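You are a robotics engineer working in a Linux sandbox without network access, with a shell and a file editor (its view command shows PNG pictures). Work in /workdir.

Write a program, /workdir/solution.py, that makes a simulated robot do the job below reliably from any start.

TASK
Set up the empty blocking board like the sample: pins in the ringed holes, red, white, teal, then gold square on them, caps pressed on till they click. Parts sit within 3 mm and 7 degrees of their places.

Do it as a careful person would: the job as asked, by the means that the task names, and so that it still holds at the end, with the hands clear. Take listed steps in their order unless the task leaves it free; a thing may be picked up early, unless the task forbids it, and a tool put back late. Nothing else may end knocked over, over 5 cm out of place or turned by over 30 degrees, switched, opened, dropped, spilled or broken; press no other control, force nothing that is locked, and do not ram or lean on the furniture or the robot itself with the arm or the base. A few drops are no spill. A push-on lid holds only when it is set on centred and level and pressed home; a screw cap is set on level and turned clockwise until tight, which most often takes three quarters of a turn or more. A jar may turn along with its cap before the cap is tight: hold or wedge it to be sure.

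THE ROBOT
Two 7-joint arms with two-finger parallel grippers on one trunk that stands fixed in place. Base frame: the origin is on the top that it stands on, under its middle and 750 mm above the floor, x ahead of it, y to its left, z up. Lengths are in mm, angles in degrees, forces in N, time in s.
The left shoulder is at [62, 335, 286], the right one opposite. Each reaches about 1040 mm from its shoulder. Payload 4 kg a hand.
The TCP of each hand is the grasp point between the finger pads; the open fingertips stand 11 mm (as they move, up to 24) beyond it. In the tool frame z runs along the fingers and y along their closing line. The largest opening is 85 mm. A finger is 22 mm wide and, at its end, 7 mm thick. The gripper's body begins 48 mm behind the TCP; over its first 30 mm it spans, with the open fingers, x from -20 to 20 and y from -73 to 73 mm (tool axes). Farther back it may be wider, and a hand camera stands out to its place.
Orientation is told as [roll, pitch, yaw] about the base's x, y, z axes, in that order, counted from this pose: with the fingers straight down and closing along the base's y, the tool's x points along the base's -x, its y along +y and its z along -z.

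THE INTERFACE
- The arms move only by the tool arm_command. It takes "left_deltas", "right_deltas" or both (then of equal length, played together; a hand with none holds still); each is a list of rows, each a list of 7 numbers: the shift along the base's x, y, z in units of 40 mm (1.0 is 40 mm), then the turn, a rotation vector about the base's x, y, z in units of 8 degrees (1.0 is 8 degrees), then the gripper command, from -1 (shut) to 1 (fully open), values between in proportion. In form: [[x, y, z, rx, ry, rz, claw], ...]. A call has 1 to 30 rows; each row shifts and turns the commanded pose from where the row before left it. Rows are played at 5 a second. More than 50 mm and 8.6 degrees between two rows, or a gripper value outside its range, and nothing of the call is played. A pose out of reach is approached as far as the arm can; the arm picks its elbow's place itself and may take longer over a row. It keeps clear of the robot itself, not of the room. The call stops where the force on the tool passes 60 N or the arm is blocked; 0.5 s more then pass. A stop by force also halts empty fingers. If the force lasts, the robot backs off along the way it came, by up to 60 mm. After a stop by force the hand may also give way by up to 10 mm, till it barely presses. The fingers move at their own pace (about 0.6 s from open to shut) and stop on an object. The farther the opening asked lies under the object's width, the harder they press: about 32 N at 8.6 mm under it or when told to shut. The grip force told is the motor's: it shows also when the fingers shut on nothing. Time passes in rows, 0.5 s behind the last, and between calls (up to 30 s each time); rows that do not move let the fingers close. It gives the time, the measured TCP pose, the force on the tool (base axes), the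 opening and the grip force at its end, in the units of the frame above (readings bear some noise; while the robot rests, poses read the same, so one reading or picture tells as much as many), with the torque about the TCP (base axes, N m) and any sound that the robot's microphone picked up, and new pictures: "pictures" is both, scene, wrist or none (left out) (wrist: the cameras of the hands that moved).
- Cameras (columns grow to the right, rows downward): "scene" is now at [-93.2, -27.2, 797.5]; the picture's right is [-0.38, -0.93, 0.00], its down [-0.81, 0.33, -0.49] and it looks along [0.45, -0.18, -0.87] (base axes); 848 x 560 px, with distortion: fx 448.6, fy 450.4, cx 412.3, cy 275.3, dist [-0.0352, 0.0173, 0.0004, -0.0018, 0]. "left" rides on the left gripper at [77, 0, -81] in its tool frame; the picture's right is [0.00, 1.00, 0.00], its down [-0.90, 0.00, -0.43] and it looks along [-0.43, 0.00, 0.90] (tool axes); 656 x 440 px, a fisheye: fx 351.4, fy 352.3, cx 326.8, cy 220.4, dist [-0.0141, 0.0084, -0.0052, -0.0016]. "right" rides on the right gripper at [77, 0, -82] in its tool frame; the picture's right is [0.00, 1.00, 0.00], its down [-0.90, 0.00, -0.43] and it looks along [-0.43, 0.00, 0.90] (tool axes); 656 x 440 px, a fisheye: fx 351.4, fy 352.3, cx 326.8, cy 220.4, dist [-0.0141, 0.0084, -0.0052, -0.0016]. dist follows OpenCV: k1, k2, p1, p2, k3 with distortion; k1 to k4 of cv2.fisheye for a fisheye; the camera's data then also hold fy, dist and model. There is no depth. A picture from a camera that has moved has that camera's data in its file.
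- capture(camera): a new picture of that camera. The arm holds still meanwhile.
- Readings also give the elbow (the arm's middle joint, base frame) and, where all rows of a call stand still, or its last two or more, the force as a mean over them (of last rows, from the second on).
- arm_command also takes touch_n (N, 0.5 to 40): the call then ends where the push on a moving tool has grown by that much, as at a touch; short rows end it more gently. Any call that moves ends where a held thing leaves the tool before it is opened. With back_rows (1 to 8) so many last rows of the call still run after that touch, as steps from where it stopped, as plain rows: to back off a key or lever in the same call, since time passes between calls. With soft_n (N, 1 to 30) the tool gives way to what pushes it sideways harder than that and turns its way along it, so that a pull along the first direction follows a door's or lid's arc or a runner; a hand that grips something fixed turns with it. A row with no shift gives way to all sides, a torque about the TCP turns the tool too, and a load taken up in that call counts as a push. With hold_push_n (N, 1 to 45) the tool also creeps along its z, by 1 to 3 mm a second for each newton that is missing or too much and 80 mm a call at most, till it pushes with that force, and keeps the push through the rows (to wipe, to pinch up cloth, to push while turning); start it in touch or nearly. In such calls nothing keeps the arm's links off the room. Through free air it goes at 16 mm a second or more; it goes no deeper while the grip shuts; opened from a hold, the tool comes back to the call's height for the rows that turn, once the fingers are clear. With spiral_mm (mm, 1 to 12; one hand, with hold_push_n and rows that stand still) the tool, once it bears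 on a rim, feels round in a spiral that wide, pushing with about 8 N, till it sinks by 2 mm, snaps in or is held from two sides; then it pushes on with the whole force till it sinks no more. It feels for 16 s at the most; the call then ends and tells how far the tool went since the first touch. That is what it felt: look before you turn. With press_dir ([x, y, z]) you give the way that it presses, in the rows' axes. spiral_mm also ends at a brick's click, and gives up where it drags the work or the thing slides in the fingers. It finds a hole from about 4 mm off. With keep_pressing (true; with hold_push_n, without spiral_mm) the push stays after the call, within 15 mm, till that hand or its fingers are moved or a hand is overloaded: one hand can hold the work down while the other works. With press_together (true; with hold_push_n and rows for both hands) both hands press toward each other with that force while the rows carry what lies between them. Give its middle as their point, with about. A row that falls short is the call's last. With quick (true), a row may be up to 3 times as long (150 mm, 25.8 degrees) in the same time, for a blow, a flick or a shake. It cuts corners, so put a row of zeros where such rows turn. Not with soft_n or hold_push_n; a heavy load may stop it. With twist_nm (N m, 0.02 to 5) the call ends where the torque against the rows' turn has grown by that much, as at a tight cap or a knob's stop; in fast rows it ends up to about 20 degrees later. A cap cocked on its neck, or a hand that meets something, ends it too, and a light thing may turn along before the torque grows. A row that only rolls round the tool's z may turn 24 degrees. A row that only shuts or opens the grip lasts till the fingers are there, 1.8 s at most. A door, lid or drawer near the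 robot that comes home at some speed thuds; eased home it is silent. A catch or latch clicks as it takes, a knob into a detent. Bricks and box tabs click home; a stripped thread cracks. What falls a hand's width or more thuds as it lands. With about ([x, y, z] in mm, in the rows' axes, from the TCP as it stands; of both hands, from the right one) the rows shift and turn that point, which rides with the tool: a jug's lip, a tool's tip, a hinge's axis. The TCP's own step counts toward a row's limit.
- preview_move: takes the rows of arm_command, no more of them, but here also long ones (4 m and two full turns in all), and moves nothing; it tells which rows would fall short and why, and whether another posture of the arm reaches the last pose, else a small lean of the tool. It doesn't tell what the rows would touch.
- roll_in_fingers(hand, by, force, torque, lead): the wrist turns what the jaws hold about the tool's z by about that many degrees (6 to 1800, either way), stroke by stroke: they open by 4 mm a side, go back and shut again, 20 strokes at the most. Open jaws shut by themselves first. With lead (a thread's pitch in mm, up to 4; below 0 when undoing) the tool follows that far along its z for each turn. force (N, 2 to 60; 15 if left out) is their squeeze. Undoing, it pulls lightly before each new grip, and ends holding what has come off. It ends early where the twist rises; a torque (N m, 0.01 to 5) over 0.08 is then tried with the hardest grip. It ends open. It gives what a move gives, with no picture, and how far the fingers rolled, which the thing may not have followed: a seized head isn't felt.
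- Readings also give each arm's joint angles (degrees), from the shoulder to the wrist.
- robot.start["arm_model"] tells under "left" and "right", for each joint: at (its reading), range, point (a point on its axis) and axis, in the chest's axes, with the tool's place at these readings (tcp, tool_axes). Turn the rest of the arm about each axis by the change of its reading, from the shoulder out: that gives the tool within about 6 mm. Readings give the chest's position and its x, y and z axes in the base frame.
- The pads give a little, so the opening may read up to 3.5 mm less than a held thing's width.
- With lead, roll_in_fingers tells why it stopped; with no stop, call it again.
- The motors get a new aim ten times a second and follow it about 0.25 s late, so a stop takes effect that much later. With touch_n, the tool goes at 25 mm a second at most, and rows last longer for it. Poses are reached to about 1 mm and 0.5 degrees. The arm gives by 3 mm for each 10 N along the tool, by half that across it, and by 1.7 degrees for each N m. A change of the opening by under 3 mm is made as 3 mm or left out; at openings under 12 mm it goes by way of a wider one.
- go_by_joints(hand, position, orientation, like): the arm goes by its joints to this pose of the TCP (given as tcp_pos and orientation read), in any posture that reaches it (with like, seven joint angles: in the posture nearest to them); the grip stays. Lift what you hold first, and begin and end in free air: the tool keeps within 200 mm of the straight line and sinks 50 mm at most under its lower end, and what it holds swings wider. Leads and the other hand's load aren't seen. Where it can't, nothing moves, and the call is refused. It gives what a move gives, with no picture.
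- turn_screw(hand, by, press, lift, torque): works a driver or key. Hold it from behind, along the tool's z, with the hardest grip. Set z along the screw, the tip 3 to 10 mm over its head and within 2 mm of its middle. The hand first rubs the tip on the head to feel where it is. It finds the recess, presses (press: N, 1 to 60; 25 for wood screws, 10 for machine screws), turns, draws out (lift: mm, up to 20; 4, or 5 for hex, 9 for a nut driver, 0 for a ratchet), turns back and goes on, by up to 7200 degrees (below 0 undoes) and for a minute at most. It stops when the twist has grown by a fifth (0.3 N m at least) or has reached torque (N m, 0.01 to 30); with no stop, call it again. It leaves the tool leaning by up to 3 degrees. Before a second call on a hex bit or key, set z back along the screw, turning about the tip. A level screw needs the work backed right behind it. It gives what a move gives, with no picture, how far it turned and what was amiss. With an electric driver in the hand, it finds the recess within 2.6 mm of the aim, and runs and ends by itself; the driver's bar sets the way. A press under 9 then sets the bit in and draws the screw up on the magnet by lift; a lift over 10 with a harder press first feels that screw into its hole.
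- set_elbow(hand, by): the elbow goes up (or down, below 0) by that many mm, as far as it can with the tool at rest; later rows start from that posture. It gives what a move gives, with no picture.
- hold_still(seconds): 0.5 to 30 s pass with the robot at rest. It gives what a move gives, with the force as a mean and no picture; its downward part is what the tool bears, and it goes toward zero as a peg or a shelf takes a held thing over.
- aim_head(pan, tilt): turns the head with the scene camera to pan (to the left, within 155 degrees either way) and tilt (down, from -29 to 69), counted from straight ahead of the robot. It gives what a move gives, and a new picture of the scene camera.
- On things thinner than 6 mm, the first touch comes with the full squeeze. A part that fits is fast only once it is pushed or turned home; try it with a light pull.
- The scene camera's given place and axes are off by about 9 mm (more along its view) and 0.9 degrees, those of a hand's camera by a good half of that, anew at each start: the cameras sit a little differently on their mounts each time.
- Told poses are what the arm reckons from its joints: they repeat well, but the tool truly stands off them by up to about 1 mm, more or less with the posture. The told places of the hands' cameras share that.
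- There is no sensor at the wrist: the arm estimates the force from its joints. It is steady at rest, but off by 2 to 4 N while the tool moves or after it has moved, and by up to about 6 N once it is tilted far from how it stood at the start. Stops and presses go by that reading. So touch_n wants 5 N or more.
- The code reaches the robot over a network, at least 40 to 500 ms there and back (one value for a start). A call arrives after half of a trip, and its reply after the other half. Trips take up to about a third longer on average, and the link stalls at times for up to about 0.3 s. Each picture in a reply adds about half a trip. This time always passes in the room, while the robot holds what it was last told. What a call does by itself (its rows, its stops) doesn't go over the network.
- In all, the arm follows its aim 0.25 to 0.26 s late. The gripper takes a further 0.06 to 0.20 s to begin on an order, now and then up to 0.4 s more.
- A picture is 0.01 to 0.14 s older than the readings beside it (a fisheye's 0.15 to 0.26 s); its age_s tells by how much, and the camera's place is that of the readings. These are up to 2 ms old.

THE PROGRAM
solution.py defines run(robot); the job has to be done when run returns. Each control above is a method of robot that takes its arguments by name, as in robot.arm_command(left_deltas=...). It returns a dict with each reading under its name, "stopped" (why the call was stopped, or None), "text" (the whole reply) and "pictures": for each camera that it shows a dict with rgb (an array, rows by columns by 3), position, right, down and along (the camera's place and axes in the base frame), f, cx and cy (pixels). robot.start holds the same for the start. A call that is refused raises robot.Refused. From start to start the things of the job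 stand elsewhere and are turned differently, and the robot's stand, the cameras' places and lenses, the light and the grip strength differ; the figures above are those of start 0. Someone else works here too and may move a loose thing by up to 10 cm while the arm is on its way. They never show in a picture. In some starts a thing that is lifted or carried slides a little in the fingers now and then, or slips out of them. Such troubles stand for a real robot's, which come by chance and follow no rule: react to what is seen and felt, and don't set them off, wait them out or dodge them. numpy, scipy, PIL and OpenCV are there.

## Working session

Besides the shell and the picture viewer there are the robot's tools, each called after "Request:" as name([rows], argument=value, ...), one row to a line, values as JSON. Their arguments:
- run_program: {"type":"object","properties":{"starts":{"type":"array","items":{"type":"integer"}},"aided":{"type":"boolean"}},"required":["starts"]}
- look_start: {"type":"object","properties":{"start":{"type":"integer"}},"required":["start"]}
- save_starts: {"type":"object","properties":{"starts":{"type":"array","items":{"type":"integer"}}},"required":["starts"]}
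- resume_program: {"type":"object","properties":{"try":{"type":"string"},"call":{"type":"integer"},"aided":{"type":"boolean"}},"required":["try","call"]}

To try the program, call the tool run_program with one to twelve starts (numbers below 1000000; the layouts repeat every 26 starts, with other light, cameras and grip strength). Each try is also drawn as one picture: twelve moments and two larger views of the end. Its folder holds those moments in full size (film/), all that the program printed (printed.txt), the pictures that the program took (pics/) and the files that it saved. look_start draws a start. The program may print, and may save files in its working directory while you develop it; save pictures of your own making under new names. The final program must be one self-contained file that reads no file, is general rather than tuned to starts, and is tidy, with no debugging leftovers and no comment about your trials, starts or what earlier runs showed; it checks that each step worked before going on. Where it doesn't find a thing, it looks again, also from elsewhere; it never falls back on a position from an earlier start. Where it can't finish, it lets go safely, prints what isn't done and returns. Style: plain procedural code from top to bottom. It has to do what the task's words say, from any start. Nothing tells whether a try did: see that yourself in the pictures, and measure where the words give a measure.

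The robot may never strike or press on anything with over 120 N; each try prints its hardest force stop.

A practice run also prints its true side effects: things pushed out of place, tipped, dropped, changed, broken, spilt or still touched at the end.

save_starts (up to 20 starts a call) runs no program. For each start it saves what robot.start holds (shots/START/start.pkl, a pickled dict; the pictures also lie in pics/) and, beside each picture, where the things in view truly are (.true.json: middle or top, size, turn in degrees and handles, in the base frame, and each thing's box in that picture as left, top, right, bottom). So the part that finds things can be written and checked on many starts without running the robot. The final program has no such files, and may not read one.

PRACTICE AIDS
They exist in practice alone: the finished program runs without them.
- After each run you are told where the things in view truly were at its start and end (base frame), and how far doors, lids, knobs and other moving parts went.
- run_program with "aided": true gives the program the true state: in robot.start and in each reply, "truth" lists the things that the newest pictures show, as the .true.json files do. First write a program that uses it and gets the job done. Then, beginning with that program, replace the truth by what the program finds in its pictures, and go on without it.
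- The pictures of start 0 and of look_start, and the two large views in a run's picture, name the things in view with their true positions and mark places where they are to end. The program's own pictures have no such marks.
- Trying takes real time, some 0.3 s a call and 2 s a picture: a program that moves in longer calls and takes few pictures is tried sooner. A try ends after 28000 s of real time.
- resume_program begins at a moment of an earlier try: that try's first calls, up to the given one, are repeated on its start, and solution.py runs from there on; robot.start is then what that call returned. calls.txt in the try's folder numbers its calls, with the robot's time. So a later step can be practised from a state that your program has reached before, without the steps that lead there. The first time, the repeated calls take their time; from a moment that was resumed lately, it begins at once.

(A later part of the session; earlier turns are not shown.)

View /tmp/a.png

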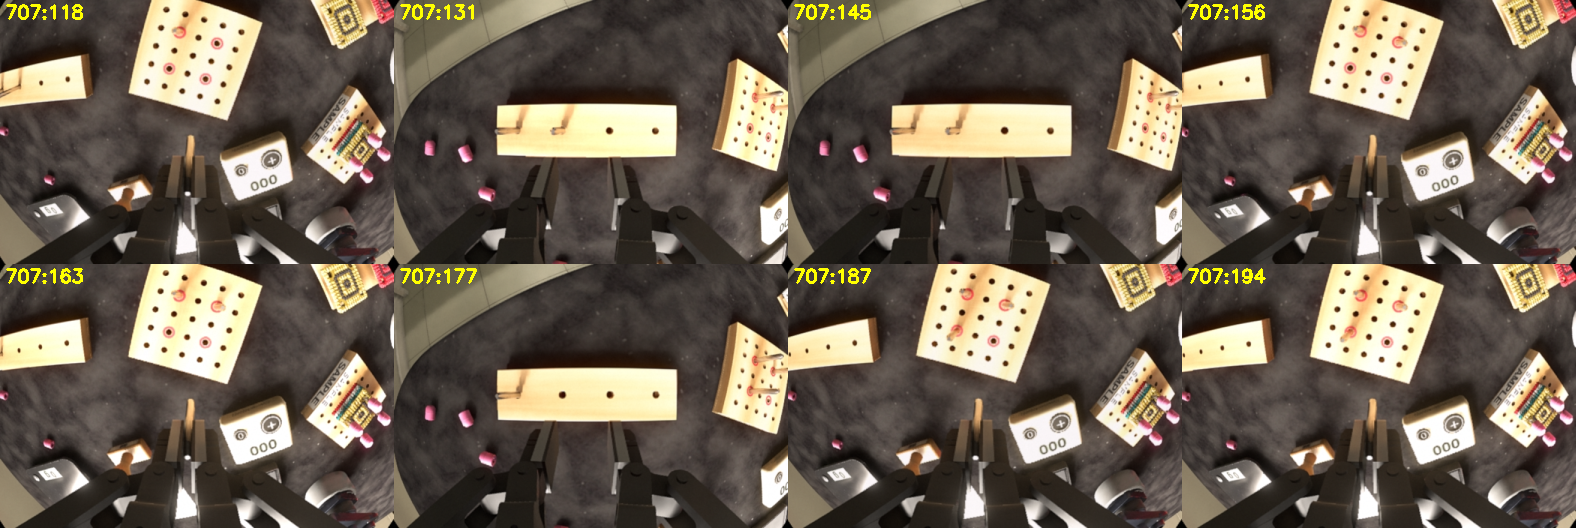

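Request:
run_program(starts=[713,714,715,716,717,718,719,720,721,722,723,724], aided=false)

```text
start 713: the program ran to its end; ended at 707 s after 468 calls; force stops 0; side effects: none; picture: runs/038_start713/film.png
truly, at the start (base frame, mm): blocking board middle [449.0, -255.0, 11.0], turned 65.0 degrees; blocking pin middle [490.0, -109.0, 36.0], turned 50.0 degrees; blocking pin middle [518.0, -75.0, 36.0], turned 50.0 degrees; blocking pin middle [547.0, -40.0, 36.0], turned 50.0 degrees; blocking pin middle [576.0, -6.0, 36.0], turned 50.0 degrees; granny square middle [230.0, -375.0, 19.0], turned 45.0 degrees; granny square middle [358.0, -376.0, 19.0], turned 45.0 degrees; granny square middle [294.0, -439.0, 19.0], turned 45.0 degrees; granny square middle [294.0, -312.0, 19.0], turned 45.0 degrees; pin cap middle [232.0, -176.0, 7.0], turned -85.0 degrees; pin cap middle [643.0, 91.0, 7.0], turned 146.0 degrees; pin cap middle [340.0, -154.0, 7.0], turned -55.0 degrees; pin cap middle [557.0, -226.0, 7.0], turned 130.0 degrees; rubber stamp middle [382.0, 28.0, 39.0], turned 45.0 degrees; zero key middle [260.0, -72.0, 25.0], slid to -0.0 (shut 0.0, open 2.0); count key middle [232.0, -100.0, 25.0], slid to -0.0 (shut 0.0, open 2.0)
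truly, at the end (base frame, mm): blocking board middle [449.0, -255.0, 11.0], turned 65.0 degrees; blocking pin middle [458.0, -280.0, 38.0], turned 53.0 degrees; blocking pin middle [474.0, -246.0, 38.0], turned 51.0 degrees; blocking pin middle [423.0, -264.0, 38.0], turned 53.0 degrees; blocking pin middle [440.0, -229.0, 38.0], turned 52.0 degrees; granny square middle [449.0, -255.0, 25.0], turned -25.0 degrees; granny square middle [450.0, -255.0, 31.0], turned 64.0 degrees; granny square middle [450.0, -255.0, 37.0], turned 156.0 degrees; granny square middle [450.0, -255.0, 43.0], turned -25.0 degrees; pin cap middle [423.0, -264.0, 69.0], turned 130.0 degrees; pin cap middle [442.0, -229.0, 69.0], turned 89.0 degrees; pin cap middle [474.0, -246.0, 69.0], turned 96.0 degrees; pin cap middle [458.0, -280.0, 69.0], turned 94.0 degrees; pin rack middle [533.0, -58.0, 10.0], turned 50.0 degrees; drying stand middle [294.0, -376.0, 8.0], turned 45.0 degrees; zero key middle [260.0, -72.0, 25.0], slid to -0.0 (shut 0.0, open 2.0)
truly, parts that move: zero key slides from 0 (shut) to 2 (open) mm: -0 at the start, -0 to -0 on the way, -0 at the end; count key slides from 0 (shut) to 2 (open) mm: -0 at the start, -0 to -0 on the way, -0 at the end; press ram slides from 0 (shut) to 24 (open) mm: -0 at the start, -0 to -0 on the way, -0 at the end; kitchen scale tare button slides from 0 (shut) to 2 (open) mm: -0 at the start, -0 to -0 on the way, -0 at the end; press lever turns from 0 (shut) to 65 (open) degrees: -0 at the start, -0 to -0 on the way, -0 at the end
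Done: the board is set up like the sample.

start 714: the program ran to its end; ended at 820 s after 458 calls; force stops 0; side effects: none; picture: runs/038_start714/film.png
truly, at the start (base frame, mm): blocking board middle [356.0, -184.0, 11.0], turned 158.0 degrees; blocking pin middle [500.0, -102.0, 36.0], turned 43.0 degrees; blocking pin middle [533.0, -71.0, 36.0], turned 43.0 degrees; blocking pin middle [566.0, -41.0, 36.0], turned 43.0 degrees; blocking pin middle [599.0, -10.0, 36.0], turned 43.0 degrees; granny square middle [193.0, -337.0, 19.0], turned 42.0 degrees; granny square middle [320.0, -343.0, 19.0], turned 42.0 degrees; granny square middle [253.0, -403.0, 19.0], turned 42.0 degrees; granny square middle [259.0, -276.0, 19.0], turned 42.0 degrees; pin cap middle [457.0, -266.0, 7.0], turned -95.0 degrees; pin cap middle [597.0, -195.0, 7.0], turned -72.0 degrees; pin cap middle [365.0, -54.0, 7.0], turned -169.0 degrees; pin cap middle [447.0, 69.0, 7.0], turned -38.0 degrees; pin rack middle [549.0, -56.0, 10.0], turned 43.0 degrees; drying stand middle [256.0, -340.0, 8.0], turned 42.0 degrees; rubber stamp middle [382.0, 28.0, 39.0], turned 45.0 degrees
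truly, at the end (base frame, mm): blocking board middle [356.0, -184.0, 11.0], turned 158.0 degrees; blocking pin middle [367.0, -209.0, 38.0], turned 68.0 degrees; blocking pin middle [381.0, -174.0, 38.0], turned 43.0 degrees; blocking pin middle [332.0, -195.0, 38.0], turned 42.0 degrees; blocking pin middle [346.0, -160.0, 38.0], turned 42.0 degrees; granny square middle [356.0, -184.0, 25.0], turned 68.0 degrees; granny square middle [357.0, -184.0, 31.0], turned 158.0 degrees; granny square middle [357.0, -184.0, 37.0], turned 158.0 degrees; granny square middle [357.0, -184.0, 43.0], turned 158.0 degrees; pin cap middle [367.0, -209.0, 69.0], turned 160.0 degrees; pin cap middle [332.0, -195.0, 69.0], turned 111.0 degrees; pin cap middle [381.0, -174.0, 69.0], turned 143.0 degrees; pin cap middle [347.0, -159.0, 69.0], turned 112.0 degrees; zero key middle [260.0, -72.0, 25.0], slid to -0.0 (shut 0.0, open 2.0); count key middle [232.0, -100.0, 25.0], slid to -0.0 (shut 0.0, open 2.0); row counter middle [233.0, -78.0, 12.0], turned 45.0 degrees
truly, parts that move: zero key slides from 0 (shut) to 2 (open) mm: -0 at the start, -0 to -0 on the way, -0 at the end; count key slides from 0 (shut) to 2 (open) mm: -0 at the start, -0 to -0 on the way, -0 at the end; kitchen scale tare button slides from 0 (shut) to 2 (open) mm: -0 at the start, -0 to -0 on the way, -0 at the end; press lever turns from 0 (shut) to 65 (open) degrees: -0 at the start, -0 to -0 on the way, -0 at the end
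Done: the board is set up like the sample.

start 715: the program ran to its end; ended at 715 s after 465 calls; force stops 0; side effects: none; picture: runs/038_start715/film.png
truly, at the start (base frame, mm): blocking board middle [444.0, -227.0, 11.0], turned -41.0 degrees; blocking pin middle [459.0, -41.0, 36.0], turned 35.0 degrees; blocking pin middle [496.0, -15.0, 36.0], turned 35.0 degrees; blocking pin middle [533.0, 12.0, 36.0], turned 35.0 degrees; blocking pin middle [569.0, 38.0, 36.0], turned 35.0 degrees; granny square middle [212.0, -347.0, 19.0], turned 74.0 degrees; granny square middle [323.0, -286.0, 19.0], turned 74.0 degrees; granny square middle [298.0, -372.0, 19.0], turned 74.0 degrees; granny square middle [237.0, -261.0, 19.0], turned 74.0 degrees; pin cap middle [584.0, -105.0, 7.0], turned 105.0 degrees; pin cap middle [355.0, -166.0, 7.0], turned 66.0 degrees; pin cap middle [709.0, 19.0, 7.0], turned 0.0 degrees; pin cap middle [612.0, -60.0, 7.0], turned -166.0 degrees; pin rack middle [514.0, -1.0, 10.0], turned 35.0 degrees; kitchen scale tare button middle [559.0, 197.0, 19.0], slid to -0.0 (shut 0.0, open 2.0); rubber stamp middle [382.0, 28.0, 39.0], turned 45.0 degrees
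truly, at the end (base frame, mm): blocking board middle [445.0, -227.0, 11.0], turned -41.0 degrees; blocking pin middle [447.0, -253.0, 38.0], turned 36.0 degrees; blocking pin middle [471.0, -225.0, 38.0], turned 35.0 degrees; blocking pin middle [418.0, -228.0, 38.0], turned 36.0 degrees; blocking pin middle [444.0, -200.0, 38.0], turned 36.0 degrees; granny square middle [446.0, -226.0, 25.0], turned 49.0 degrees; granny square middle [445.0, -227.0, 31.0], turned 139.0 degrees; granny square middle [446.0, -227.0, 37.0], turned 139.0 degrees; granny square middle [445.0, -226.0, 43.0], turned 139.0 degrees; pin cap middle [471.0, -225.0, 69.0], turned 163.0 degrees; pin cap middle [447.0, -253.0, 70.0], turned 137.0 degrees; pin cap middle [445.0, -200.0, 69.0], turned 70.0 degrees; pin cap middle [418.0, -228.0, 69.0], turned 133.0 degrees; drying stand middle [267.0, -316.0, 8.0], turned 74.0 degrees; zero key middle [260.0, -72.0, 25.0], slid to -0.0 (shut 0.0, open 2.0); pin rack middle [514.0, -2.0, 10.0], turned 35.0 degrees
truly, parts that move: kitchen scale tare button slides from 0 (shut) to 2 (open) mm: -0 at the start, -0 to -0 on the way, -0 at the end; press lever turns from 0 (shut) to 65 (open) degrees: -0 at the start, -0 to -0 on the way, -0 at the end; zero key slides from 0 (shut) to 2 (open) mm: -0 at the start, -0 to -0 on the way, -0 at the end; count key slides from 0 (shut) to 2 (open) mm: -0 at the start, -0 to -0 on the way, -0 at the end
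Done: the board is set up like the sample.

start 716: the program ran to its end; ended at 819 s after 501 calls; force stops 0; side effects: none; picture: runs/038_start716/film.png
truly, at the start (base frame, mm): blocking board middle [387.0, -139.0, 11.0], turned -47.0 degrees; blocking pin middle [475.0, -22.0, 36.0], turned 41.0 degrees; blocking pin middle [509.0, 7.0, 36.0], turned 41.0 degrees; blocking pin middle [542.0, 37.0, 36.0], turned 41.0 degrees; blocking pin middle [576.0, 67.0, 36.0], turned 41.0 degrees; granny square middle [186.0, -360.0, 19.0], turned 49.0 degrees; granny square middle [313.0, -352.0, 19.0], turned 49.0 degrees; granny square middle [254.0, -419.0, 19.0], turned 49.0 degrees; granny square middle [246.0, -292.0, 19.0], turned 49.0 degrees; pin cap middle [573.0, -74.0, 7.0], turned -174.0 degrees; pin cap middle [514.0, -140.0, 7.0], turned -107.0 degrees; pin cap middle [552.0, -164.0, 7.0], turned -107.0 degrees; pin cap middle [431.0, -259.0, 7.0], turned -36.0 degrees; drying stand middle [250.0, -356.0, 8.0], turned 49.0 degrees; pin rack middle [525.0, 22.0, 10.0], turned 41.0 degrees; kitchen scale tare button middle [559.0, 197.0, 19.0], slid to -0.0 (shut 0.0, open 2.0)
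truly, at the end (base frame, mm): blocking board middle [388.0, -139.0, 11.0], turned -47.0 degrees; blocking pin middle [387.0, -166.0, 38.0], turned 41.0 degrees; blocking pin middle [415.0, -140.0, 38.0], turned 41.0 degrees; blocking pin middle [361.0, -138.0, 38.0], turned 41.0 degrees; blocking pin middle [390.0, -112.0, 38.0], turned 42.0 degrees; granny square middle [388.0, -139.0, 25.0], turned 43.0 degrees; granny square middle [388.0, -139.0, 31.0], turned 43.0 degrees; granny square middle [389.0, -139.0, 37.0], turned 43.0 degrees; granny square middle [389.0, -138.0, 43.0], turned 43.0 degrees; pin cap middle [391.0, -111.0, 69.0], turned 148.0 degrees; pin cap middle [387.0, -166.0, 69.0], turned 117.0 degrees; pin cap middle [361.0, -138.0, 70.0], turned 148.0 degrees; pin cap middle [415.0, -140.0, 69.0], turned 116.0 degrees; zero key middle [260.0, -72.0, 25.0], slid to -0.0 (shut 0.0, open 2.0); count key middle [232.0, -100.0, 25.0], slid to -0.0 (shut 0.0, open 2.0); rubber stamp middle [382.0, 28.0, 39.0], turned 45.0 degrees
truly, parts that move: kitchen scale tare button slides from 0 (shut) to 2 (open) mm: -0 at the start, -0 to -0 on the way, -0 at the end; press ram slides from 0 (shut) to 24 (open) mm: -0 at the start, -0 to -0 on the way, -0 at the end; zero key slides from 0 (shut) to 2 (open) mm: -0 at the start, -0 to -0 on the way, -0 at the end; count key slides from 0 (shut) to 2 (open) mm: -0 at the start, -0 to -0 on the way, -0 at the end; press lever turns from 0 (shut) to 65 (open) degrees: -0 at the start, -0 to -0 on the way, -0 at the end
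Done: the board is set up like the sample.

start 717: the program ran to its end; ended at 973 s after 567 calls; force stops 0; side effects: none; picture: runs/038_start717/film.png
truly, at the start (base frame, mm): blocking board middle [394.0, -153.0, 11.0], turned -18.0 degrees; blocking pin middle [538.0, -73.0, 36.0], turned 49.0 degrees; blocking pin middle [567.0, -39.0, 36.0], turned 49.0 degrees; blocking pin middle [597.0, -6.0, 36.0], turned 49.0 degrees; blocking pin middle [627.0, 28.0, 36.0], turned 49.0 degrees; granny square middle [241.0, -367.0, 19.0], turned 52.0 degrees; granny square middle [367.0, -351.0, 19.0], turned 52.0 degrees; granny square middle [312.0, -422.0, 19.0], turned 52.0 degrees; granny square middle [296.0, -296.0, 19.0], turned 52.0 degrees; pin cap middle [439.0, -307.0, 7.0], turned 107.0 degrees; pin cap middle [444.0, -17.0, 7.0], turned 9.0 degrees; pin cap middle [639.0, -71.0, 7.0], turned -3.0 degrees; pin cap middle [498.0, -114.0, 7.0], turned 1.0 degrees; pin rack middle [582.0, -22.0, 10.0], turned 49.0 degrees; rubber stamp middle [382.0, 28.0, 39.0], turned 45.0 degrees; kitchen scale tare button middle [559.0, 197.0, 19.0], slid to -0.0 (shut 0.0, open 2.0)
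truly, at the end (base frame, mm): blocking board middle [394.0, -153.0, 11.0], turned -18.0 degrees; blocking pin middle [406.0, -177.0, 38.0], turned 49.0 degrees; blocking pin middle [418.0, -141.0, 38.0], turned -41.0 degrees; blocking pin middle [370.0, -165.0, 38.0], turned 49.0 degrees; blocking pin middle [382.0, -129.0, 38.0], turned 49.0 degrees; granny square middle [394.0, -153.0, 25.0], turned -17.0 degrees; granny square middle [394.0, -152.0, 31.0], turned 73.0 degrees; granny square middle [395.0, -153.0, 37.0], turned 162.0 degrees; granny square middle [395.0, -152.0, 43.0], turned -18.0 degrees; pin cap middle [370.0, -165.0, 69.0], turned 112.0 degrees; pin cap middle [418.0, -141.0, 69.0], turned 112.0 degrees; pin cap middle [382.0, -129.0, 69.0], turned 112.0 degrees; pin cap middle [406.0, -177.0, 69.0], turned 114.0 degrees; zero key middle [260.0, -72.0, 25.0], slid to -0.0 (shut 0.0, open 2.0); count key middle [232.0, -100.0, 25.0], slid to -0.0 (shut 0.0, open 2.0); rubber stamp middle [382.0, 28.0, 39.0], turned 45.0 degrees
truly, parts that move: kitchen scale tare button slides from 0 (shut) to 2 (open) mm: -0 at the start, -0 to -0 on the way, -0 at the end; zero key slides from 0 (shut) to 2 (open) mm: -0 at the start, -0 to -0 on the way, -0 at the end; count key slides from 0 (shut) to 2 (open) mm: -0 at the start, -0 to -0 on the way, -0 at the end; press lever turns from 0 (shut) to 65 (open) degrees: -0 at the start, -0 to -0 on the way, -0 at the end
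Trying again: the pin is not in the hand.
Trying again: the pin is not in the hand.
Done: the board is set up like the sample.

start 718: the program ran to its end; ended at 791 s after 466 calls; force stops 0; side effects: none; picture: runs/038_start718/film.png
truly, at the start (base frame, mm): blocking board middle [504.0, -214.0, 11.0], turned 24.0 degrees; blocking pin middle [484.0, -67.0, 36.0], turned 45.0 degrees; blocking pin middle [516.0, -35.0, 36.0], turned 45.0 degrees; blocking pin middle [547.0, -3.0, 36.0], turned 45.0 degrees; blocking pin middle [579.0, 29.0, 36.0], turned 45.0 degrees; granny square middle [253.0, -332.0, 19.0], turned 30.0 degrees; granny square middle [376.0, -364.0, 19.0], turned 30.0 degrees; granny square middle [299.0, -410.0, 19.0], turned 30.0 degrees; granny square middle [331.0, -287.0, 19.0], turned 30.0 degrees; pin cap middle [726.0, -58.0, 7.0], turned 171.0 degrees; pin cap middle [636.0, -36.0, 7.0], turned -5.0 degrees; pin cap middle [617.0, -158.0, 7.0], turned 92.0 degrees; pin cap middle [405.0, -266.0, 7.0], turned 76.0 degrees; rubber stamp middle [382.0, 28.0, 39.0], turned 45.0 degrees; pin rack middle [532.0, -19.0, 10.0], turned 45.0 degrees; kitchen scale tare button middle [559.0, 197.0, 19.0], slid to -0.0 (shut 0.0, open 2.0)
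truly, at the end (base frame, mm): blocking board middle [506.0, -214.0, 11.0], turned 24.0 degrees; blocking pin middle [531.0, -224.0, 38.0], turned 45.0 degrees; blocking pin middle [496.0, -239.0, 38.0], turned 45.0 degrees; blocking pin middle [515.0, -189.0, 38.0], turned 74.0 degrees; blocking pin middle [480.0, -205.0, 38.0], turned 69.0 degrees; granny square middle [505.0, -214.0, 25.0], turned 24.0 degrees; granny square middle [506.0, -214.0, 31.0], turned 25.0 degrees; granny square middle [506.0, -214.0, 37.0], turned -66.0 degrees; granny square middle [506.0, -214.0, 43.0], turned -66.0 degrees; pin cap middle [480.0, -205.0, 69.0], turned 149.0 degrees; pin cap middle [515.0, -189.0, 69.0], turned 100.0 degrees; pin cap middle [496.0, -239.0, 69.0], turned 132.0 degrees; pin cap middle [531.0, -224.0, 69.0], turned 100.0 degrees; pin rack middle [532.0, -19.0, 10.0], turned 45.0 degrees; drying stand middle [315.0, -348.0, 8.0], turned 30.0 degrees; rubber stamp middle [382.0, 28.0, 39.0], turned 45.0 degrees
truly, parts that move: kitchen scale tare button slides from 0 (shut) to 2 (open) mm: -0 at the start, -0 to -0 on the way, -0 at the end; zero key slides from 0 (shut) to 2 (open) mm: -0 at the start, -0 to -0 on the way, -0 at the end; count key slides from 0 (shut) to 2 (open) mm: -0 at the start, -0 to -0 on the way, -0 at the end; press lever turns from 0 (shut) to 65 (open) degrees: -0 at the start, -0 to -0 on the way, -0 at the end
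Done: the board is set up like the sample.

start 719: the program ran to its end; ended at 850 s after 531 calls; force stops 0; side effects: none; picture: runs/038_start719/film.png
truly, at the start (base frame, mm): blocking board middle [369.0, -174.0, 11.0], turned 52.0 degrees; blocking pin middle [492.0, -42.0, 36.0], turned 16.0 degrees; blocking pin middle [535.0, -29.0, 36.0], turned 16.0 degrees; blocking pin middle [578.0, -17.0, 36.0], turned 16.0 degrees; blocking pin middle [621.0, -4.0, 36.0], turned 16.0 degrees; granny square middle [197.0, -329.0, 19.0], turned 33.0 degrees; granny square middle [321.0, -355.0, 19.0], turned 33.0 degrees; granny square middle [245.0, -404.0, 19.0], turned 33.0 degrees; granny square middle [272.0, -280.0, 19.0], turned 33.0 degrees; pin cap middle [625.0, -144.0, 7.0], turned 96.0 degrees; pin cap middle [428.0, -280.0, 7.0], turned -170.0 degrees; pin cap middle [481.0, -267.0, 7.0], turned 174.0 degrees; pin cap middle [462.0, -137.0, 7.0], turned 89.0 degrees; pin rack middle [557.0, -23.0, 10.0], turned 16.0 degrees; rubber stamp middle [382.0, 28.0, 39.0], turned 45.0 degrees; drying stand middle [259.0, -342.0, 8.0], turned 33.0 degrees
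truly, at the end (base frame, mm): blocking board middle [369.0, -175.0, 11.0], turned 52.0 degrees; blocking pin middle [396.0, -172.0, 38.0], turned 20.0 degrees; blocking pin middle [342.0, -178.0, 38.0], turned 5.0 degrees; blocking pin middle [366.0, -148.0, 38.0], turned 16.0 degrees; granny square middle [369.0, -175.0, 25.0], turned 143.0 degrees; granny square middle [369.0, -174.0, 31.0], turned 53.0 degrees; granny square middle [370.0, -175.0, 37.0], turned 141.0 degrees; granny square middle [369.0, -175.0, 43.0], turned 51.0 degrees; pin cap middle [366.0, -148.0, 69.0], turned 143.0 degrees; pin cap middle [396.0, -171.0, 69.0], turned 150.0 degrees; pin cap middle [342.0, -178.0, 69.0], turned 146.0 degrees; pin cap middle [372.0, -201.0, 69.0], turned 110.0 degrees; zero key middle [260.0, -72.0, 25.0], slid to -0.0 (shut 0.0, open 2.0); count key middle [232.0, -100.0, 25.0], slid to -0.0 (shut 0.0, open 2.0); row counter middle [233.0, -78.0, 12.0], turned 45.0 degrees; rubber stamp middle [382.0, 28.0, 39.0], turned 45.0 degrees
truly, parts that move: press lever turns from 0 (shut) to 65 (open) degrees: -0 at the start, -0 to -0 on the way, -0 at the end; zero key slides from 0 (shut) to 2 (open) mm: -0 at the start, -0 to -0 on the way, -0 at the end; count key slides from 0 (shut) to 2 (open) mm: -0 at the start, -0 to -0 on the way, -0 at the end; kitchen scale tare button slides from 0 (shut) to 2 (open) mm: -0 at the start, -0 to -0 on the way, -0 at the end
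Trying again: the pin had slid in the fingers.
Trying again: the cap is not in the hand.
Done: the board is set up like the sample.

start 720: the program ran to its end; ended at 862 s after 521 calls; force stops 0; side effects: none; picture: runs/038_start720/film.png
truly, at the start (base frame, mm): blocking board middle [430.0, -234.0, 11.0], turned -97.0 degrees; blocking pin middle [539.0, -130.0, 36.0], turned 78.0 degrees; blocking pin middle [548.0, -86.0, 36.0], turned 78.0 degrees; blocking pin middle [558.0, -42.0, 36.0], turned 78.0 degrees; blocking pin middle [568.0, 2.0, 36.0], turned 78.0 degrees; granny square middle [204.0, -329.0, 19.0], turned 26.0 degrees; granny square middle [324.0, -371.0, 19.0], turned 26.0 degrees; granny square middle [243.0, -410.0, 19.0], turned 26.0 degrees; granny square middle [286.0, -290.0, 19.0], turned 26.0 degrees; pin cap middle [601.0, -164.0, 7.0], turned 110.0 degrees; pin cap middle [647.0, 95.0, 7.0], turned 149.0 degrees; pin cap middle [578.0, -205.0, 7.0], turned -106.0 degrees; pin cap middle [398.0, 93.0, 7.0], turned -116.0 degrees; pin rack middle [553.0, -64.0, 10.0], turned 78.0 degrees; rubber stamp middle [382.0, 28.0, 39.0], turned 45.0 degrees; kitchen scale tare button middle [559.0, 197.0, 19.0], slid to -0.0 (shut 0.0, open 2.0)
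truly, at the end (base frame, mm): blocking board middle [430.0, -234.0, 11.0], turned -97.0 degrees; blocking pin middle [447.0, -255.0, 38.0], turned 77.0 degrees; blocking pin middle [452.0, -217.0, 38.0], turned 77.0 degrees; blocking pin middle [409.0, -251.0, 38.0], turned 51.0 degrees; blocking pin middle [414.0, -213.0, 38.0], turned 87.0 degrees; granny square middle [431.0, -235.0, 25.0], turned 83.0 degrees; granny square middle [431.0, -235.0, 31.0], turned -7.0 degrees; granny square middle [431.0, -234.0, 37.0], turned -7.0 degrees; granny square middle [431.0, -234.0, 43.0], turned -7.0 degrees; pin cap middle [409.0, -251.0, 69.0], turned 98.0 degrees; pin cap middle [414.0, -213.0, 69.0], turned 131.0 degrees; pin cap middle [447.0, -255.0, 69.0], turned 130.0 degrees; pin cap middle [452.0, -217.0, 70.0], turned 97.0 degrees; pin rack middle [553.0, -66.0, 10.0], turned 78.0 degrees; drying stand middle [264.0, -350.0, 8.0], turned 26.0 degrees; zero key middle [260.0, -72.0, 25.0], slid to -0.0 (shut 0.0, open 2.0)
truly, parts that move: kitchen scale tare button slides from 0 (shut) to 2 (open) mm: -0 at the start, -0 to -0 on the way, -0 at the end; zero key slides from 0 (shut) to 2 (open) mm: -0 at the start, -0 to -0 on the way, -0 at the end; count key slides from 0 (shut) to 2 (open) mm: -0 at the start, -0 to -0 on the way, -0 at the end; press lever turns from 0 (shut) to 65 (open) degrees: -0 at the start, -0 to -0 on the way, -0 at the end
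Trying again: the cap is not in the hand.
Trying again: the fingers did not get round the cap.
Trying again: the fingers did not get round the cap.
Trying again: the fingers did not get round the cap.
Done: the board is set up like the sample.

start 721: the program ran to its end; ended at 694 s after 458 calls; force stops 0; side effects: none; picture: runs/038_start721/film.png
truly, at the start (base frame, mm): blocking board middle [441.0, -250.0, 11.0], turned 139.0 degrees; blocking pin middle [536.0, -120.0, 36.0], turned 82.0 degrees; blocking pin middle [542.0, -75.0, 36.0], turned 82.0 degrees; blocking pin middle [549.0, -31.0, 36.0], turned 82.0 degrees; blocking pin middle [555.0, 14.0, 36.0], turned 82.0 degrees; granny square middle [189.0, -344.0, 19.0], turned 63.0 degrees; granny square middle [310.0, -303.0, 19.0], turned 63.0 degrees; granny square middle [270.0, -384.0, 19.0], turned 63.0 degrees; granny square middle [230.0, -263.0, 19.0], turned 63.0 degrees; pin cap middle [369.0, -85.0, 7.0], turned -32.0 degrees; pin cap middle [590.0, -171.0, 7.0], turned -40.0 degrees; pin cap middle [465.0, 25.0, 7.0], turned 178.0 degrees; pin cap middle [478.0, -157.0, 7.0], turned -131.0 degrees; rubber stamp middle [382.0, 28.0, 39.0], turned 45.0 degrees; zero key middle [260.0, -72.0, 25.0], slid to -0.0 (shut 0.0, open 2.0); count key middle [232.0, -100.0, 25.0], slid to -0.0 (shut 0.0, open 2.0)
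truly, at the end (base frame, mm): blocking board middle [442.0, -251.0, 11.0], turned 139.0 degrees; blocking pin middle [469.0, -249.0, 38.0], turned 110.0 degrees; blocking pin middle [444.0, -278.0, 38.0], turned 82.0 degrees; blocking pin middle [440.0, -224.0, 38.0], turned 86.0 degrees; blocking pin middle [415.0, -253.0, 38.0], turned 82.0 degrees; granny square middle [442.0, -250.0, 25.0], turned -41.0 degrees; granny square middle [442.0, -251.0, 31.0], turned 139.0 degrees; granny square middle [443.0, -251.0, 37.0], turned 139.0 degrees; granny square middle [443.0, -251.0, 43.0], turned 139.0 degrees; pin cap middle [415.0, -253.0, 69.0], turned 136.0 degrees; pin cap middle [469.0, -249.0, 70.0], turned 137.0 degrees; pin cap middle [440.0, -224.0, 69.0], turned 128.0 degrees; pin cap middle [444.0, -278.0, 69.0], turned 128.0 degrees; pin rack middle [546.0, -53.0, 10.0], turned 82.0 degrees; drying stand middle [250.0, -324.0, 8.0], turned 63.0 degrees; zero key middle [260.0, -72.0, 25.0], slid to -0.0 (shut 0.0, open 2.0)
truly, parts that move: zero key slides from 0 (shut) to 2 (open) mm: -0 at the start, -0 to -0 on the way, -0 at the end; count key slides from 0 (shut) to 2 (open) mm: -0 at the start, -0 to -0 on the way, -0 at the end; press ram slides from 0 (shut) to 24 (open) mm: -0 at the start, -0 to -0 on the way, -0 at the end; kitchen scale tare button slides from 0 (shut) to 2 (open) mm: -0 at the start, -0 to -0 on the way, -0 at the end; press lever turns from 0 (shut) to 65 (open) degrees: -0 at the start, -0 to -0 on the way, -0 at the end
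Trying again: the pin had slid in the fingers.
Done: the board is set up like the sample.

start 722: the program ran to its end; ended at 710 s after 453 calls; force stops 0; side effects: none; picture: runs/038_start722/film.png
truly, at the start (base frame, mm): blocking board middle [371.0, -150.0, 11.0], turned 57.0 degrees; blocking pin middle [491.0, -116.0, 36.0], turned 34.0 degrees; blocking pin middle [528.0, -90.0, 36.0], turned 34.0 degrees; blocking pin middle [565.0, -65.0, 36.0], turned 34.0 degrees; blocking pin middle [603.0, -39.0, 36.0], turned 34.0 degrees; granny square middle [232.0, -413.0, 19.0], turned 80.0 degrees; granny square middle [337.0, -340.0, 19.0], turned 80.0 degrees; granny square middle [321.0, -429.0, 19.0], turned 80.0 degrees; granny square middle [248.0, -324.0, 19.0], turned 80.0 degrees; pin cap middle [319.0, -32.0, 7.0], turned 7.0 degrees; pin cap middle [610.0, -172.0, 7.0], turned -85.0 degrees; pin cap middle [463.0, -251.0, 7.0], turned 36.0 degrees; pin cap middle [519.0, -203.0, 7.0], turned 94.0 degrees; pin rack middle [547.0, -78.0, 10.0], turned 34.0 degrees; rubber stamp middle [382.0, 28.0, 39.0], turned 45.0 degrees; kitchen scale tare button middle [559.0, 197.0, 19.0], slid to -0.0 (shut 0.0, open 2.0)
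truly, at the end (base frame, mm): blocking board middle [371.0, -150.0, 11.0], turned 57.0 degrees; blocking pin middle [376.0, -177.0, 38.0], turned 34.0 degrees; blocking pin middle [397.0, -145.0, 38.0], turned 35.0 degrees; blocking pin middle [345.0, -156.0, 38.0], turned 34.0 degrees; blocking pin middle [366.0, -124.0, 38.0], turned 34.0 degrees; granny square middle [371.0, -150.0, 25.0], turned 57.0 degrees; granny square middle [372.0, -151.0, 31.0], turned 147.0 degrees; granny square middle [372.0, -150.0, 37.0], turned 147.0 degrees; granny square middle [372.0, -150.0, 43.0], turned 57.0 degrees; pin cap middle [376.0, -177.0, 69.0], turned 111.0 degrees; pin cap middle [367.0, -123.0, 69.0], turned 115.0 degrees; pin cap middle [397.0, -145.0, 69.0], turned 150.0 degrees; pin cap middle [345.0, -156.0, 69.0], turned 111.0 degrees; zero key middle [260.0, -72.0, 25.0], slid to -0.0 (shut 0.0, open 2.0); count key middle [232.0, -100.0, 25.0], slid to -0.0 (shut 0.0, open 2.0); row counter middle [233.0, -78.0, 12.0], turned 45.0 degrees
truly, parts that move: kitchen scale tare button slides from 0 (shut) to 2 (open) mm: -0 at the start, -0 to -0 on the way, -0 at the end; press lever turns from 0 (shut) to 65 (open) degrees: -0 at the start, -0 to -0 on the way, -0 at the end; zero key slides from 0 (shut) to 2 (open) mm: -0 at the start, -0 to -0 on the way, -0 at the end; count key slides from 0 (shut) to 2 (open) mm: -0 at the start, -0 to -0 on the way, -0 at the end
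Done: the board is set up like the sample.

start 723: the program ran to its end; ended at 709 s after 494 calls; force stops 0; side effects: none; picture: runs/038_start723/film.png
truly, at the start (base frame, mm): blocking board middle [381.0, -189.0, 11.0], turned -162.0 degrees; blocking pin middle [531.0, -107.0, 36.0], turned 59.0 degrees; blocking pin middle [554.0, -68.0, 36.0], turned 59.0 degrees; blocking pin middle [577.0, -30.0, 36.0], turned 59.0 degrees; blocking pin middle [600.0, 9.0, 36.0], turned 59.0 degrees; granny square middle [188.0, -323.0, 19.0], turned 39.0 degrees; granny square middle [315.0, -338.0, 19.0], turned 39.0 degrees; granny square middle [245.0, -394.0, 19.0], turned 39.0 degrees; granny square middle [259.0, -267.0, 19.0], turned 39.0 degrees; pin cap middle [505.0, -214.0, 7.0], turned -19.0 degrees; pin cap middle [387.0, -397.0, 7.0], turned -98.0 degrees; pin cap middle [444.0, 72.0, 7.0], turned -126.0 degrees; pin cap middle [709.0, -75.0, 7.0], turned 114.0 degrees; pin rack middle [565.0, -49.0, 10.0], turned 59.0 degrees; rubber stamp middle [382.0, 28.0, 39.0], turned 45.0 degrees; drying stand middle [252.0, -331.0, 8.0], turned 39.0 degrees
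truly, at the end (base frame, mm): blocking board middle [383.0, -189.0, 11.0], turned -162.0 degrees; blocking pin middle [406.0, -201.0, 38.0], turned 59.0 degrees; blocking pin middle [370.0, -213.0, 38.0], turned 58.0 degrees; blocking pin middle [395.0, -165.0, 38.0], turned 59.0 degrees; blocking pin middle [359.0, -177.0, 38.0], turned 59.0 degrees; granny square middle [383.0, -189.0, 25.0], turned 108.0 degrees; granny square middle [383.0, -189.0, 31.0], turned 18.0 degrees; granny square middle [384.0, -189.0, 37.0], turned 18.0 degrees; granny square middle [383.0, -189.0, 43.0], turned 18.0 degrees; pin cap middle [395.0, -165.0, 69.0], turned -76.0 degrees; pin cap middle [407.0, -201.0, 69.0], turned 145.0 degrees; pin cap middle [370.0, -213.0, 69.0], turned 145.0 degrees; pin cap middle [359.0, -177.0, 69.0], turned 107.0 degrees; zero key middle [260.0, -72.0, 25.0], slid to -0.0 (shut 0.0, open 2.0); count key middle [232.0, -100.0, 25.0], slid to -0.0 (shut 0.0, open 2.0); row counter middle [233.0, -78.0, 12.0], turned 45.0 degrees
truly, parts that move: press lever turns from 0 (shut) to 65 (open) degrees: -0 at the start, -0 to -0 on the way, -0 at the end; zero key slides from 0 (shut) to 2 (open) mm: -0 at the start, -0 to -0 on the way, -0 at the end; count key slides from 0 (shut) to 2 (open) mm: -0 at the start, -0 to -0 on the way, -0 at the end; kitchen scale tare button slides from 0 (shut) to 2 (open) mm: -0 at the start, -0 to -0 on the way, -0 at the end
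Trying again: the cap no longer lies there.
Done: the board is set up like the sample.

start 724: the program ran to its end; ended at 791 s after 473 calls; force stops 0; side effects: none; picture: runs/038_start724/film.png
truly, at the start (base frame, mm): blocking board middle [396.0, -236.0, 11.0], turned 141.0 degrees; blocking pin middle [506.0, -82.0, 36.0], turned 46.0 degrees; blocking pin middle [537.0, -50.0, 36.0], turned 46.0 degrees; blocking pin middle [568.0, -17.0, 36.0], turned 46.0 degrees; blocking pin middle [599.0, 16.0, 36.0], turned 46.0 degrees; granny square middle [185.0, -381.0, 19.0], turned 64.0 degrees; granny square middle [306.0, -340.0, 19.0], turned 64.0 degrees; granny square middle [266.0, -421.0, 19.0], turned 64.0 degrees; granny square middle [225.0, -300.0, 19.0], turned 64.0 degrees; pin cap middle [470.0, -121.0, 7.0], turned -151.0 degrees; pin cap middle [282.0, -123.0, 7.0], turned 151.0 degrees; pin cap middle [644.0, -96.0, 7.0], turned 47.0 degrees; pin cap middle [714.0, -6.0, 7.0], turned 69.0 degrees; pin rack middle [552.0, -33.0, 10.0], turned 46.0 degrees; rubber stamp middle [382.0, 28.0, 39.0], turned 45.0 degrees; kitchen scale tare button middle [559.0, 197.0, 19.0], slid to -0.0 (shut 0.0, open 2.0)
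truly, at the end (base frame, mm): blocking board middle [396.0, -236.0, 11.0], turned 141.0 degrees; blocking pin middle [399.0, -263.0, 38.0], turned 21.0 degrees; blocking pin middle [423.0, -234.0, 38.0], turned 46.0 degrees; blocking pin middle [369.0, -239.0, 38.0], turned 57.0 degrees; blocking pin middle [393.0, -210.0, 38.0], turned 46.0 degrees; granny square middle [396.0, -236.0, 25.0], turned 51.0 degrees; granny square middle [396.0, -236.0, 31.0], turned 142.0 degrees; granny square middle [397.0, -237.0, 37.0], turned 140.0 degrees; granny square middle [396.0, -236.0, 43.0], turned 50.0 degrees; pin cap middle [399.0, -263.0, 69.0], turned 134.0 degrees; pin cap middle [423.0, -234.0, 69.0], turned 133.0 degrees; pin cap middle [369.0, -239.0, 70.0], turned 101.0 degrees; pin cap middle [393.0, -210.0, 70.0], turned 134.0 degrees; zero key middle [260.0, -72.0, 25.0], slid to -0.0 (shut 0.0, open 2.0); count key middle [232.0, -100.0, 25.0], slid to -0.0 (shut 0.0, open 2.0); drying stand middle [245.0, -360.0, 8.0], turned 64.0 degrees
truly, parts that move: kitchen scale tare button slides from 0 (shut) to 2 (open) mm: -0 at the start, -0 to -0 on the way, -0 at the end; zero key slides from 0 (shut) to 2 (open) mm: -0 at the start, -0 to -0 on the way, -0 at the end; count key slides from 0 (shut) to 2 (open) mm: -0 at the start, -0 to -0 on the way, -0 at the end; press lever turns from 0 (shut) to 65 (open) degrees: -0 at the start, -0 to -0 on the way, -0 at the end
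Done: the board is set up like the sample.
```

```bash
cd /workdir && for s in 717 720; do echo $s; ls runs/038_start$s/pics | grep -v json | sed 's/_right.png//' | tr '\n' ' '; echo; done
python - <<'E'
import glob,cv2,numpy as np
def sheet(run,lo,hi,out,f=.33,cols=7):
    ims=[]
    for p in sorted(glob.glob(f'runs/{run}/pics/*right.png')):
        n=int(p.split('/')[-1][:3])
        if lo<=n<=hi:
            im=cv2.resize(cv2.imread(p),None,fx=f,fy=f,interpolation=cv2.INTER_AREA); cv2.putText(im,str(n),(3,14),0,.5,(0,255,255),2); ims.append(im)
    while len(ims)%cols: ims.append(ims[0]*0)
    cv2.imwrite(out,np.vstack([np.hstack(ims[i:i+cols]) for i in range(0,len(ims),cols)]))
sheet('038_start720',290,600,'/tmp/a.png')
sheet('038_start717',60,310,'/tmp/b.png')
E
```

```text
717
000_left.png 000 000_scene.png 007 012 017 021 024 028 031 037 041 046 050 055 060 065 070 081 089 103 113 123 132 136 139 143 160 169 172 175 179 193 194 198 203 207 226 233 250 260 268 279 289 296 309 315 322 330 334 338 345 353 357 363 370 378 383 388 394 403 407 411 415 419 427 434 437 443 460 464 468 476 484 487 493 510 514 518 526 534 537 543 562 566 570 575 579 586 593 596 602 619 
720
000_left.png 000 000_scene.png 007 012 018 022 025 029 032 038 042 047 052 056 061 066 071 082 090 104 114 122 135 145 153 165 175 183 197 201 208 218 222 228 234 243 247 251 258 268 272 276 282 291 295 299 304 308 314 324 327 334 351 355 359 367 375 378 385 402 406 411 420 425 429 433 440 444 448 456 460 465 472 476 481 487 495 498 506 521 525 531 540 547 550 557 572 
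```

View /tmp/a.png

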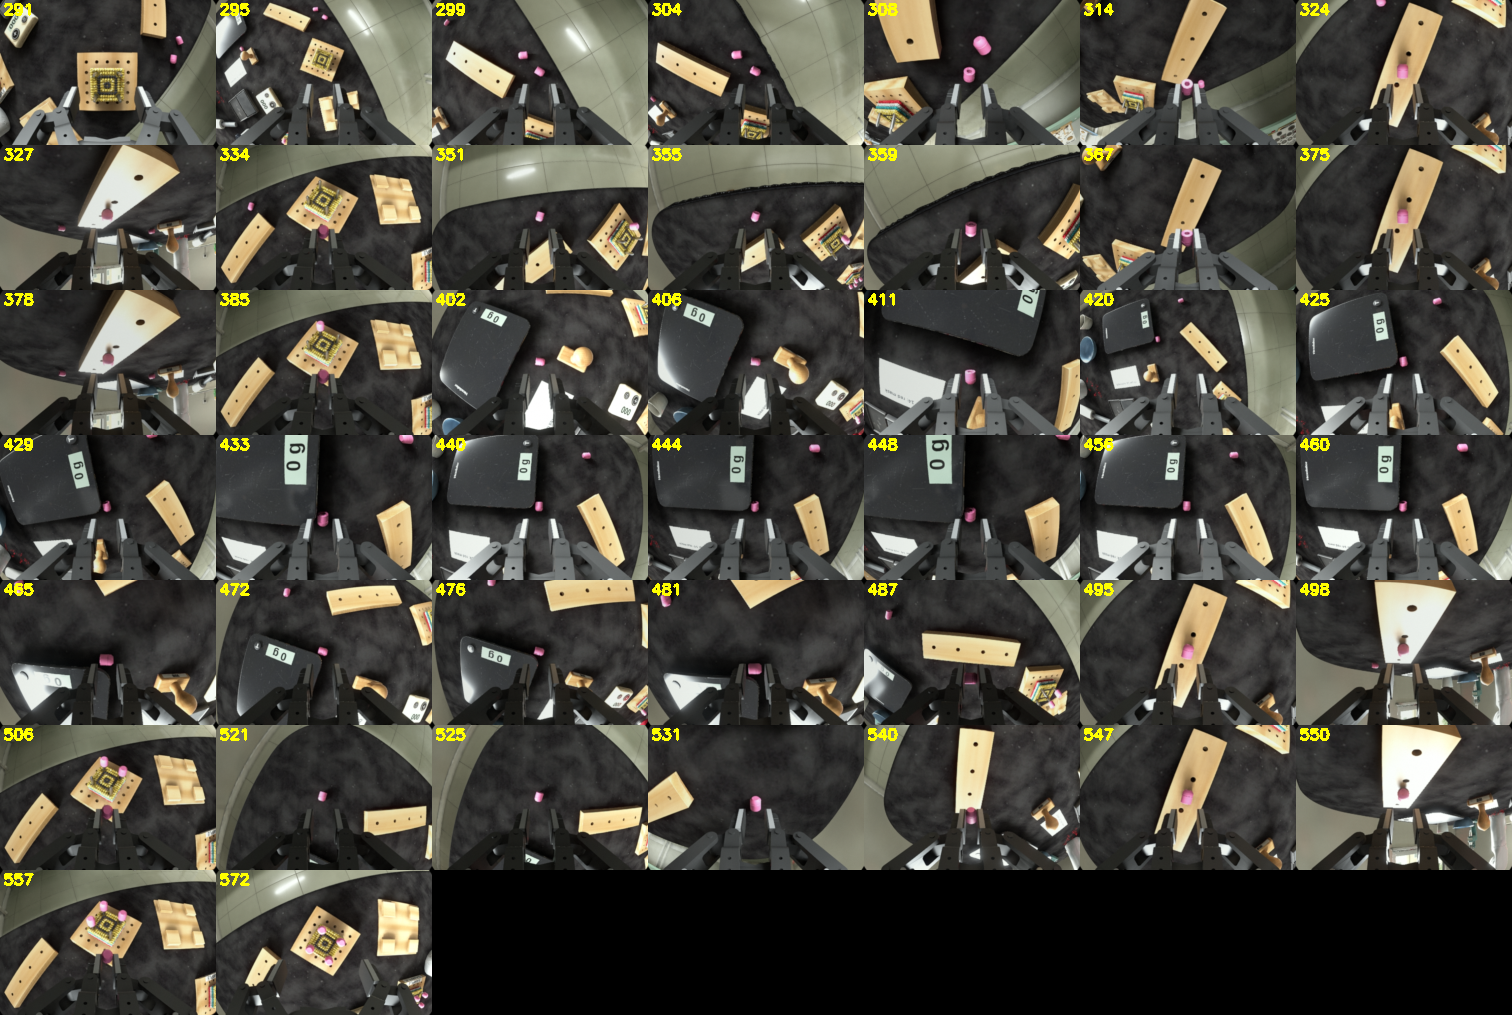

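View /tmp/b.png

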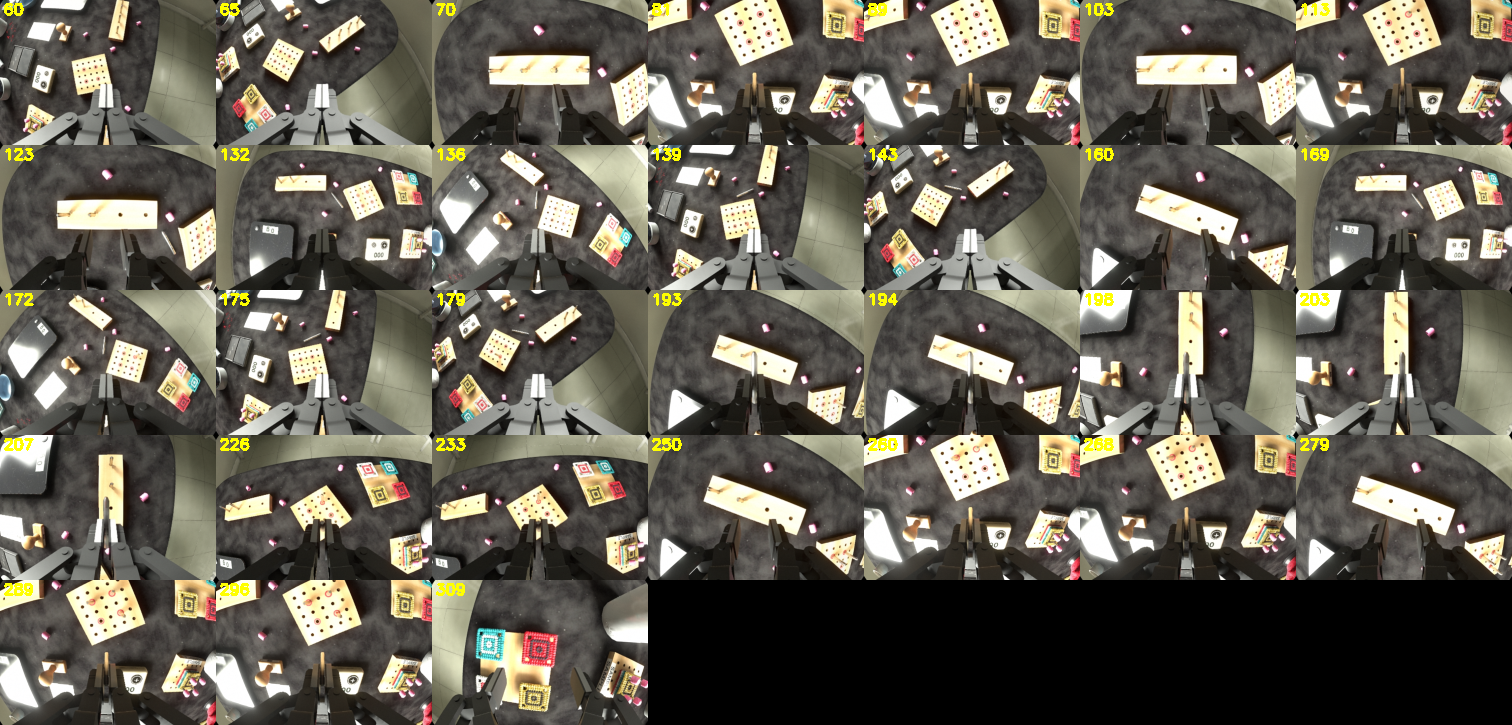

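```bash
cd /workdir && sed -n 1,40p solution.py; grep -n "#" solution.py | cut -c1-190; grep -nE "open\(|import |pickle|truth|sleep|hold_still" solution.py
```

```text
"""Set up the blocking board: four pins, four granny squares, four caps."""
import cv2
import numpy as np
from scipy import ndimage
from scipy.optimize import least_squares
from scipy.spatial.transform import Rotation

# Sizes of the parts, in mm.
BOARD_TOP, BOARD_HALF, PITCH, HOLE_R = 22.0, 55.0, 19.0, 3.2
GRID = np.array([(i, j) for i in range(-2, 3) for j in range(-2, 3)]) * PITCH
CORNERS = np.array([(1, 1), (-1, 1), (-1, -1), (1, -1)]) * PITCH

DOWN = np.diag([-1.0, 1.0, -1.0])
UP = np.array([0.0, 0.0, 1.0])
TABLE_GREY = np.array([55.0, 51.0, 49.0])
S = {}


# ---------------------------------------------------------------- geometry

def turn(vector):
    """Rotation matrix of a rotation vector in degrees."""
    return Rotation.from_rotvec(np.radians(vector)).as_matrix()


def turn_between(start, end):
    return np.degrees(Rotation.from_matrix(end @ start.T).as_rotvec())


def tool_axes(attitude):
    """Tool axes of (roll, pitch, yaw); a positive pitch raises the camera, a negative one lowers it."""
    return Rotation.from_euler('xyz', attitude, degrees=True).as_matrix() @ DOWN


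def heading(yaw):
    return np.array([np.cos(np.radians(yaw)), np.sin(np.radians(yaw)), 0.0])


def bearing(vector):
    return np.degrees(np.arctan2(vector[1], vector[0]))
8:# Sizes of the parts, in mm.
19:# ---------------------------------------------------------------- geometry
72:# ----------------------------------------------------------------- cameras
185:# --------------------------------------------------------------- the board
287:# ---------------------------------------------------------------- the rack
343:# ---------------------------------------------------------------- the pins
381:# ------------------------------------------------------------- the squares
385:STITCH = 5.3    # height of the stitches' pattern over a square's underside
386:POSE_STEPS = np.array([0.3, 0.3, 0.6, 0.8, 2.0, 2.0])    # for fitting x, y, z, yaw and the two tips
497:# ---------------------------------------------------------------- the caps
500:CAP_RIMS = ((-8.5, 7.0), (5.0, 7.0), (8.5, 4.5))    # (place along the axis, radius), open end first
501:CAP_STEP, CAP_PATCH = 0.25, 60    # mm a point, and points from the middle to the edge, of a patch round a cap
579:# -------------------------------------------------------------- a loose pin
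599:    # A pin is darker or greyer than wood; wood that has grown lighter has only lost a shadow.
631:        if freedom[2]:    # a pin that may point any way must not hide end-on behind a small patch
685:# ------------------------------------------------------------------ motion
692:PARKED = np.array([420.0, 335.0, 340.0])    # the other hand
694:HANG = {None: 25.0, 'pin': 68.0, 'square': 32.0, 'cap': 28.0}    # how far hand and load reach under the TCP
1032:# ------------------------------------------------------------ looking round
1203:# -------------------------------------------------------- room for the hand
1259:# ------------------------------------------------------------ setting pins
1261:PIN_OPEN, PIN_HANG = 21.0, 66.0    # the opening round a lying pin; how far the foot of an upright one lies under the TCP
1350:    # The pads set a leaning pin upright as they shut in the way of its lean.
1467:    # Each touch may swing the pin in the fingers, so it is sighted anew before each try.
1487:# ---------------------------------------------------------- laying squares
1616:# ------------------------------------------------------------ fitting caps
1804:    # If this attempt fails, the next one lays the cap down and takes it anew.
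1848:# ----------------------------------------------------------------- the job
2:import cv2
3:import numpy as np
4:from scipy import ndimage
5:from scipy.optimize import least_squares
6:from scipy.spatial.transform import Rotation
```

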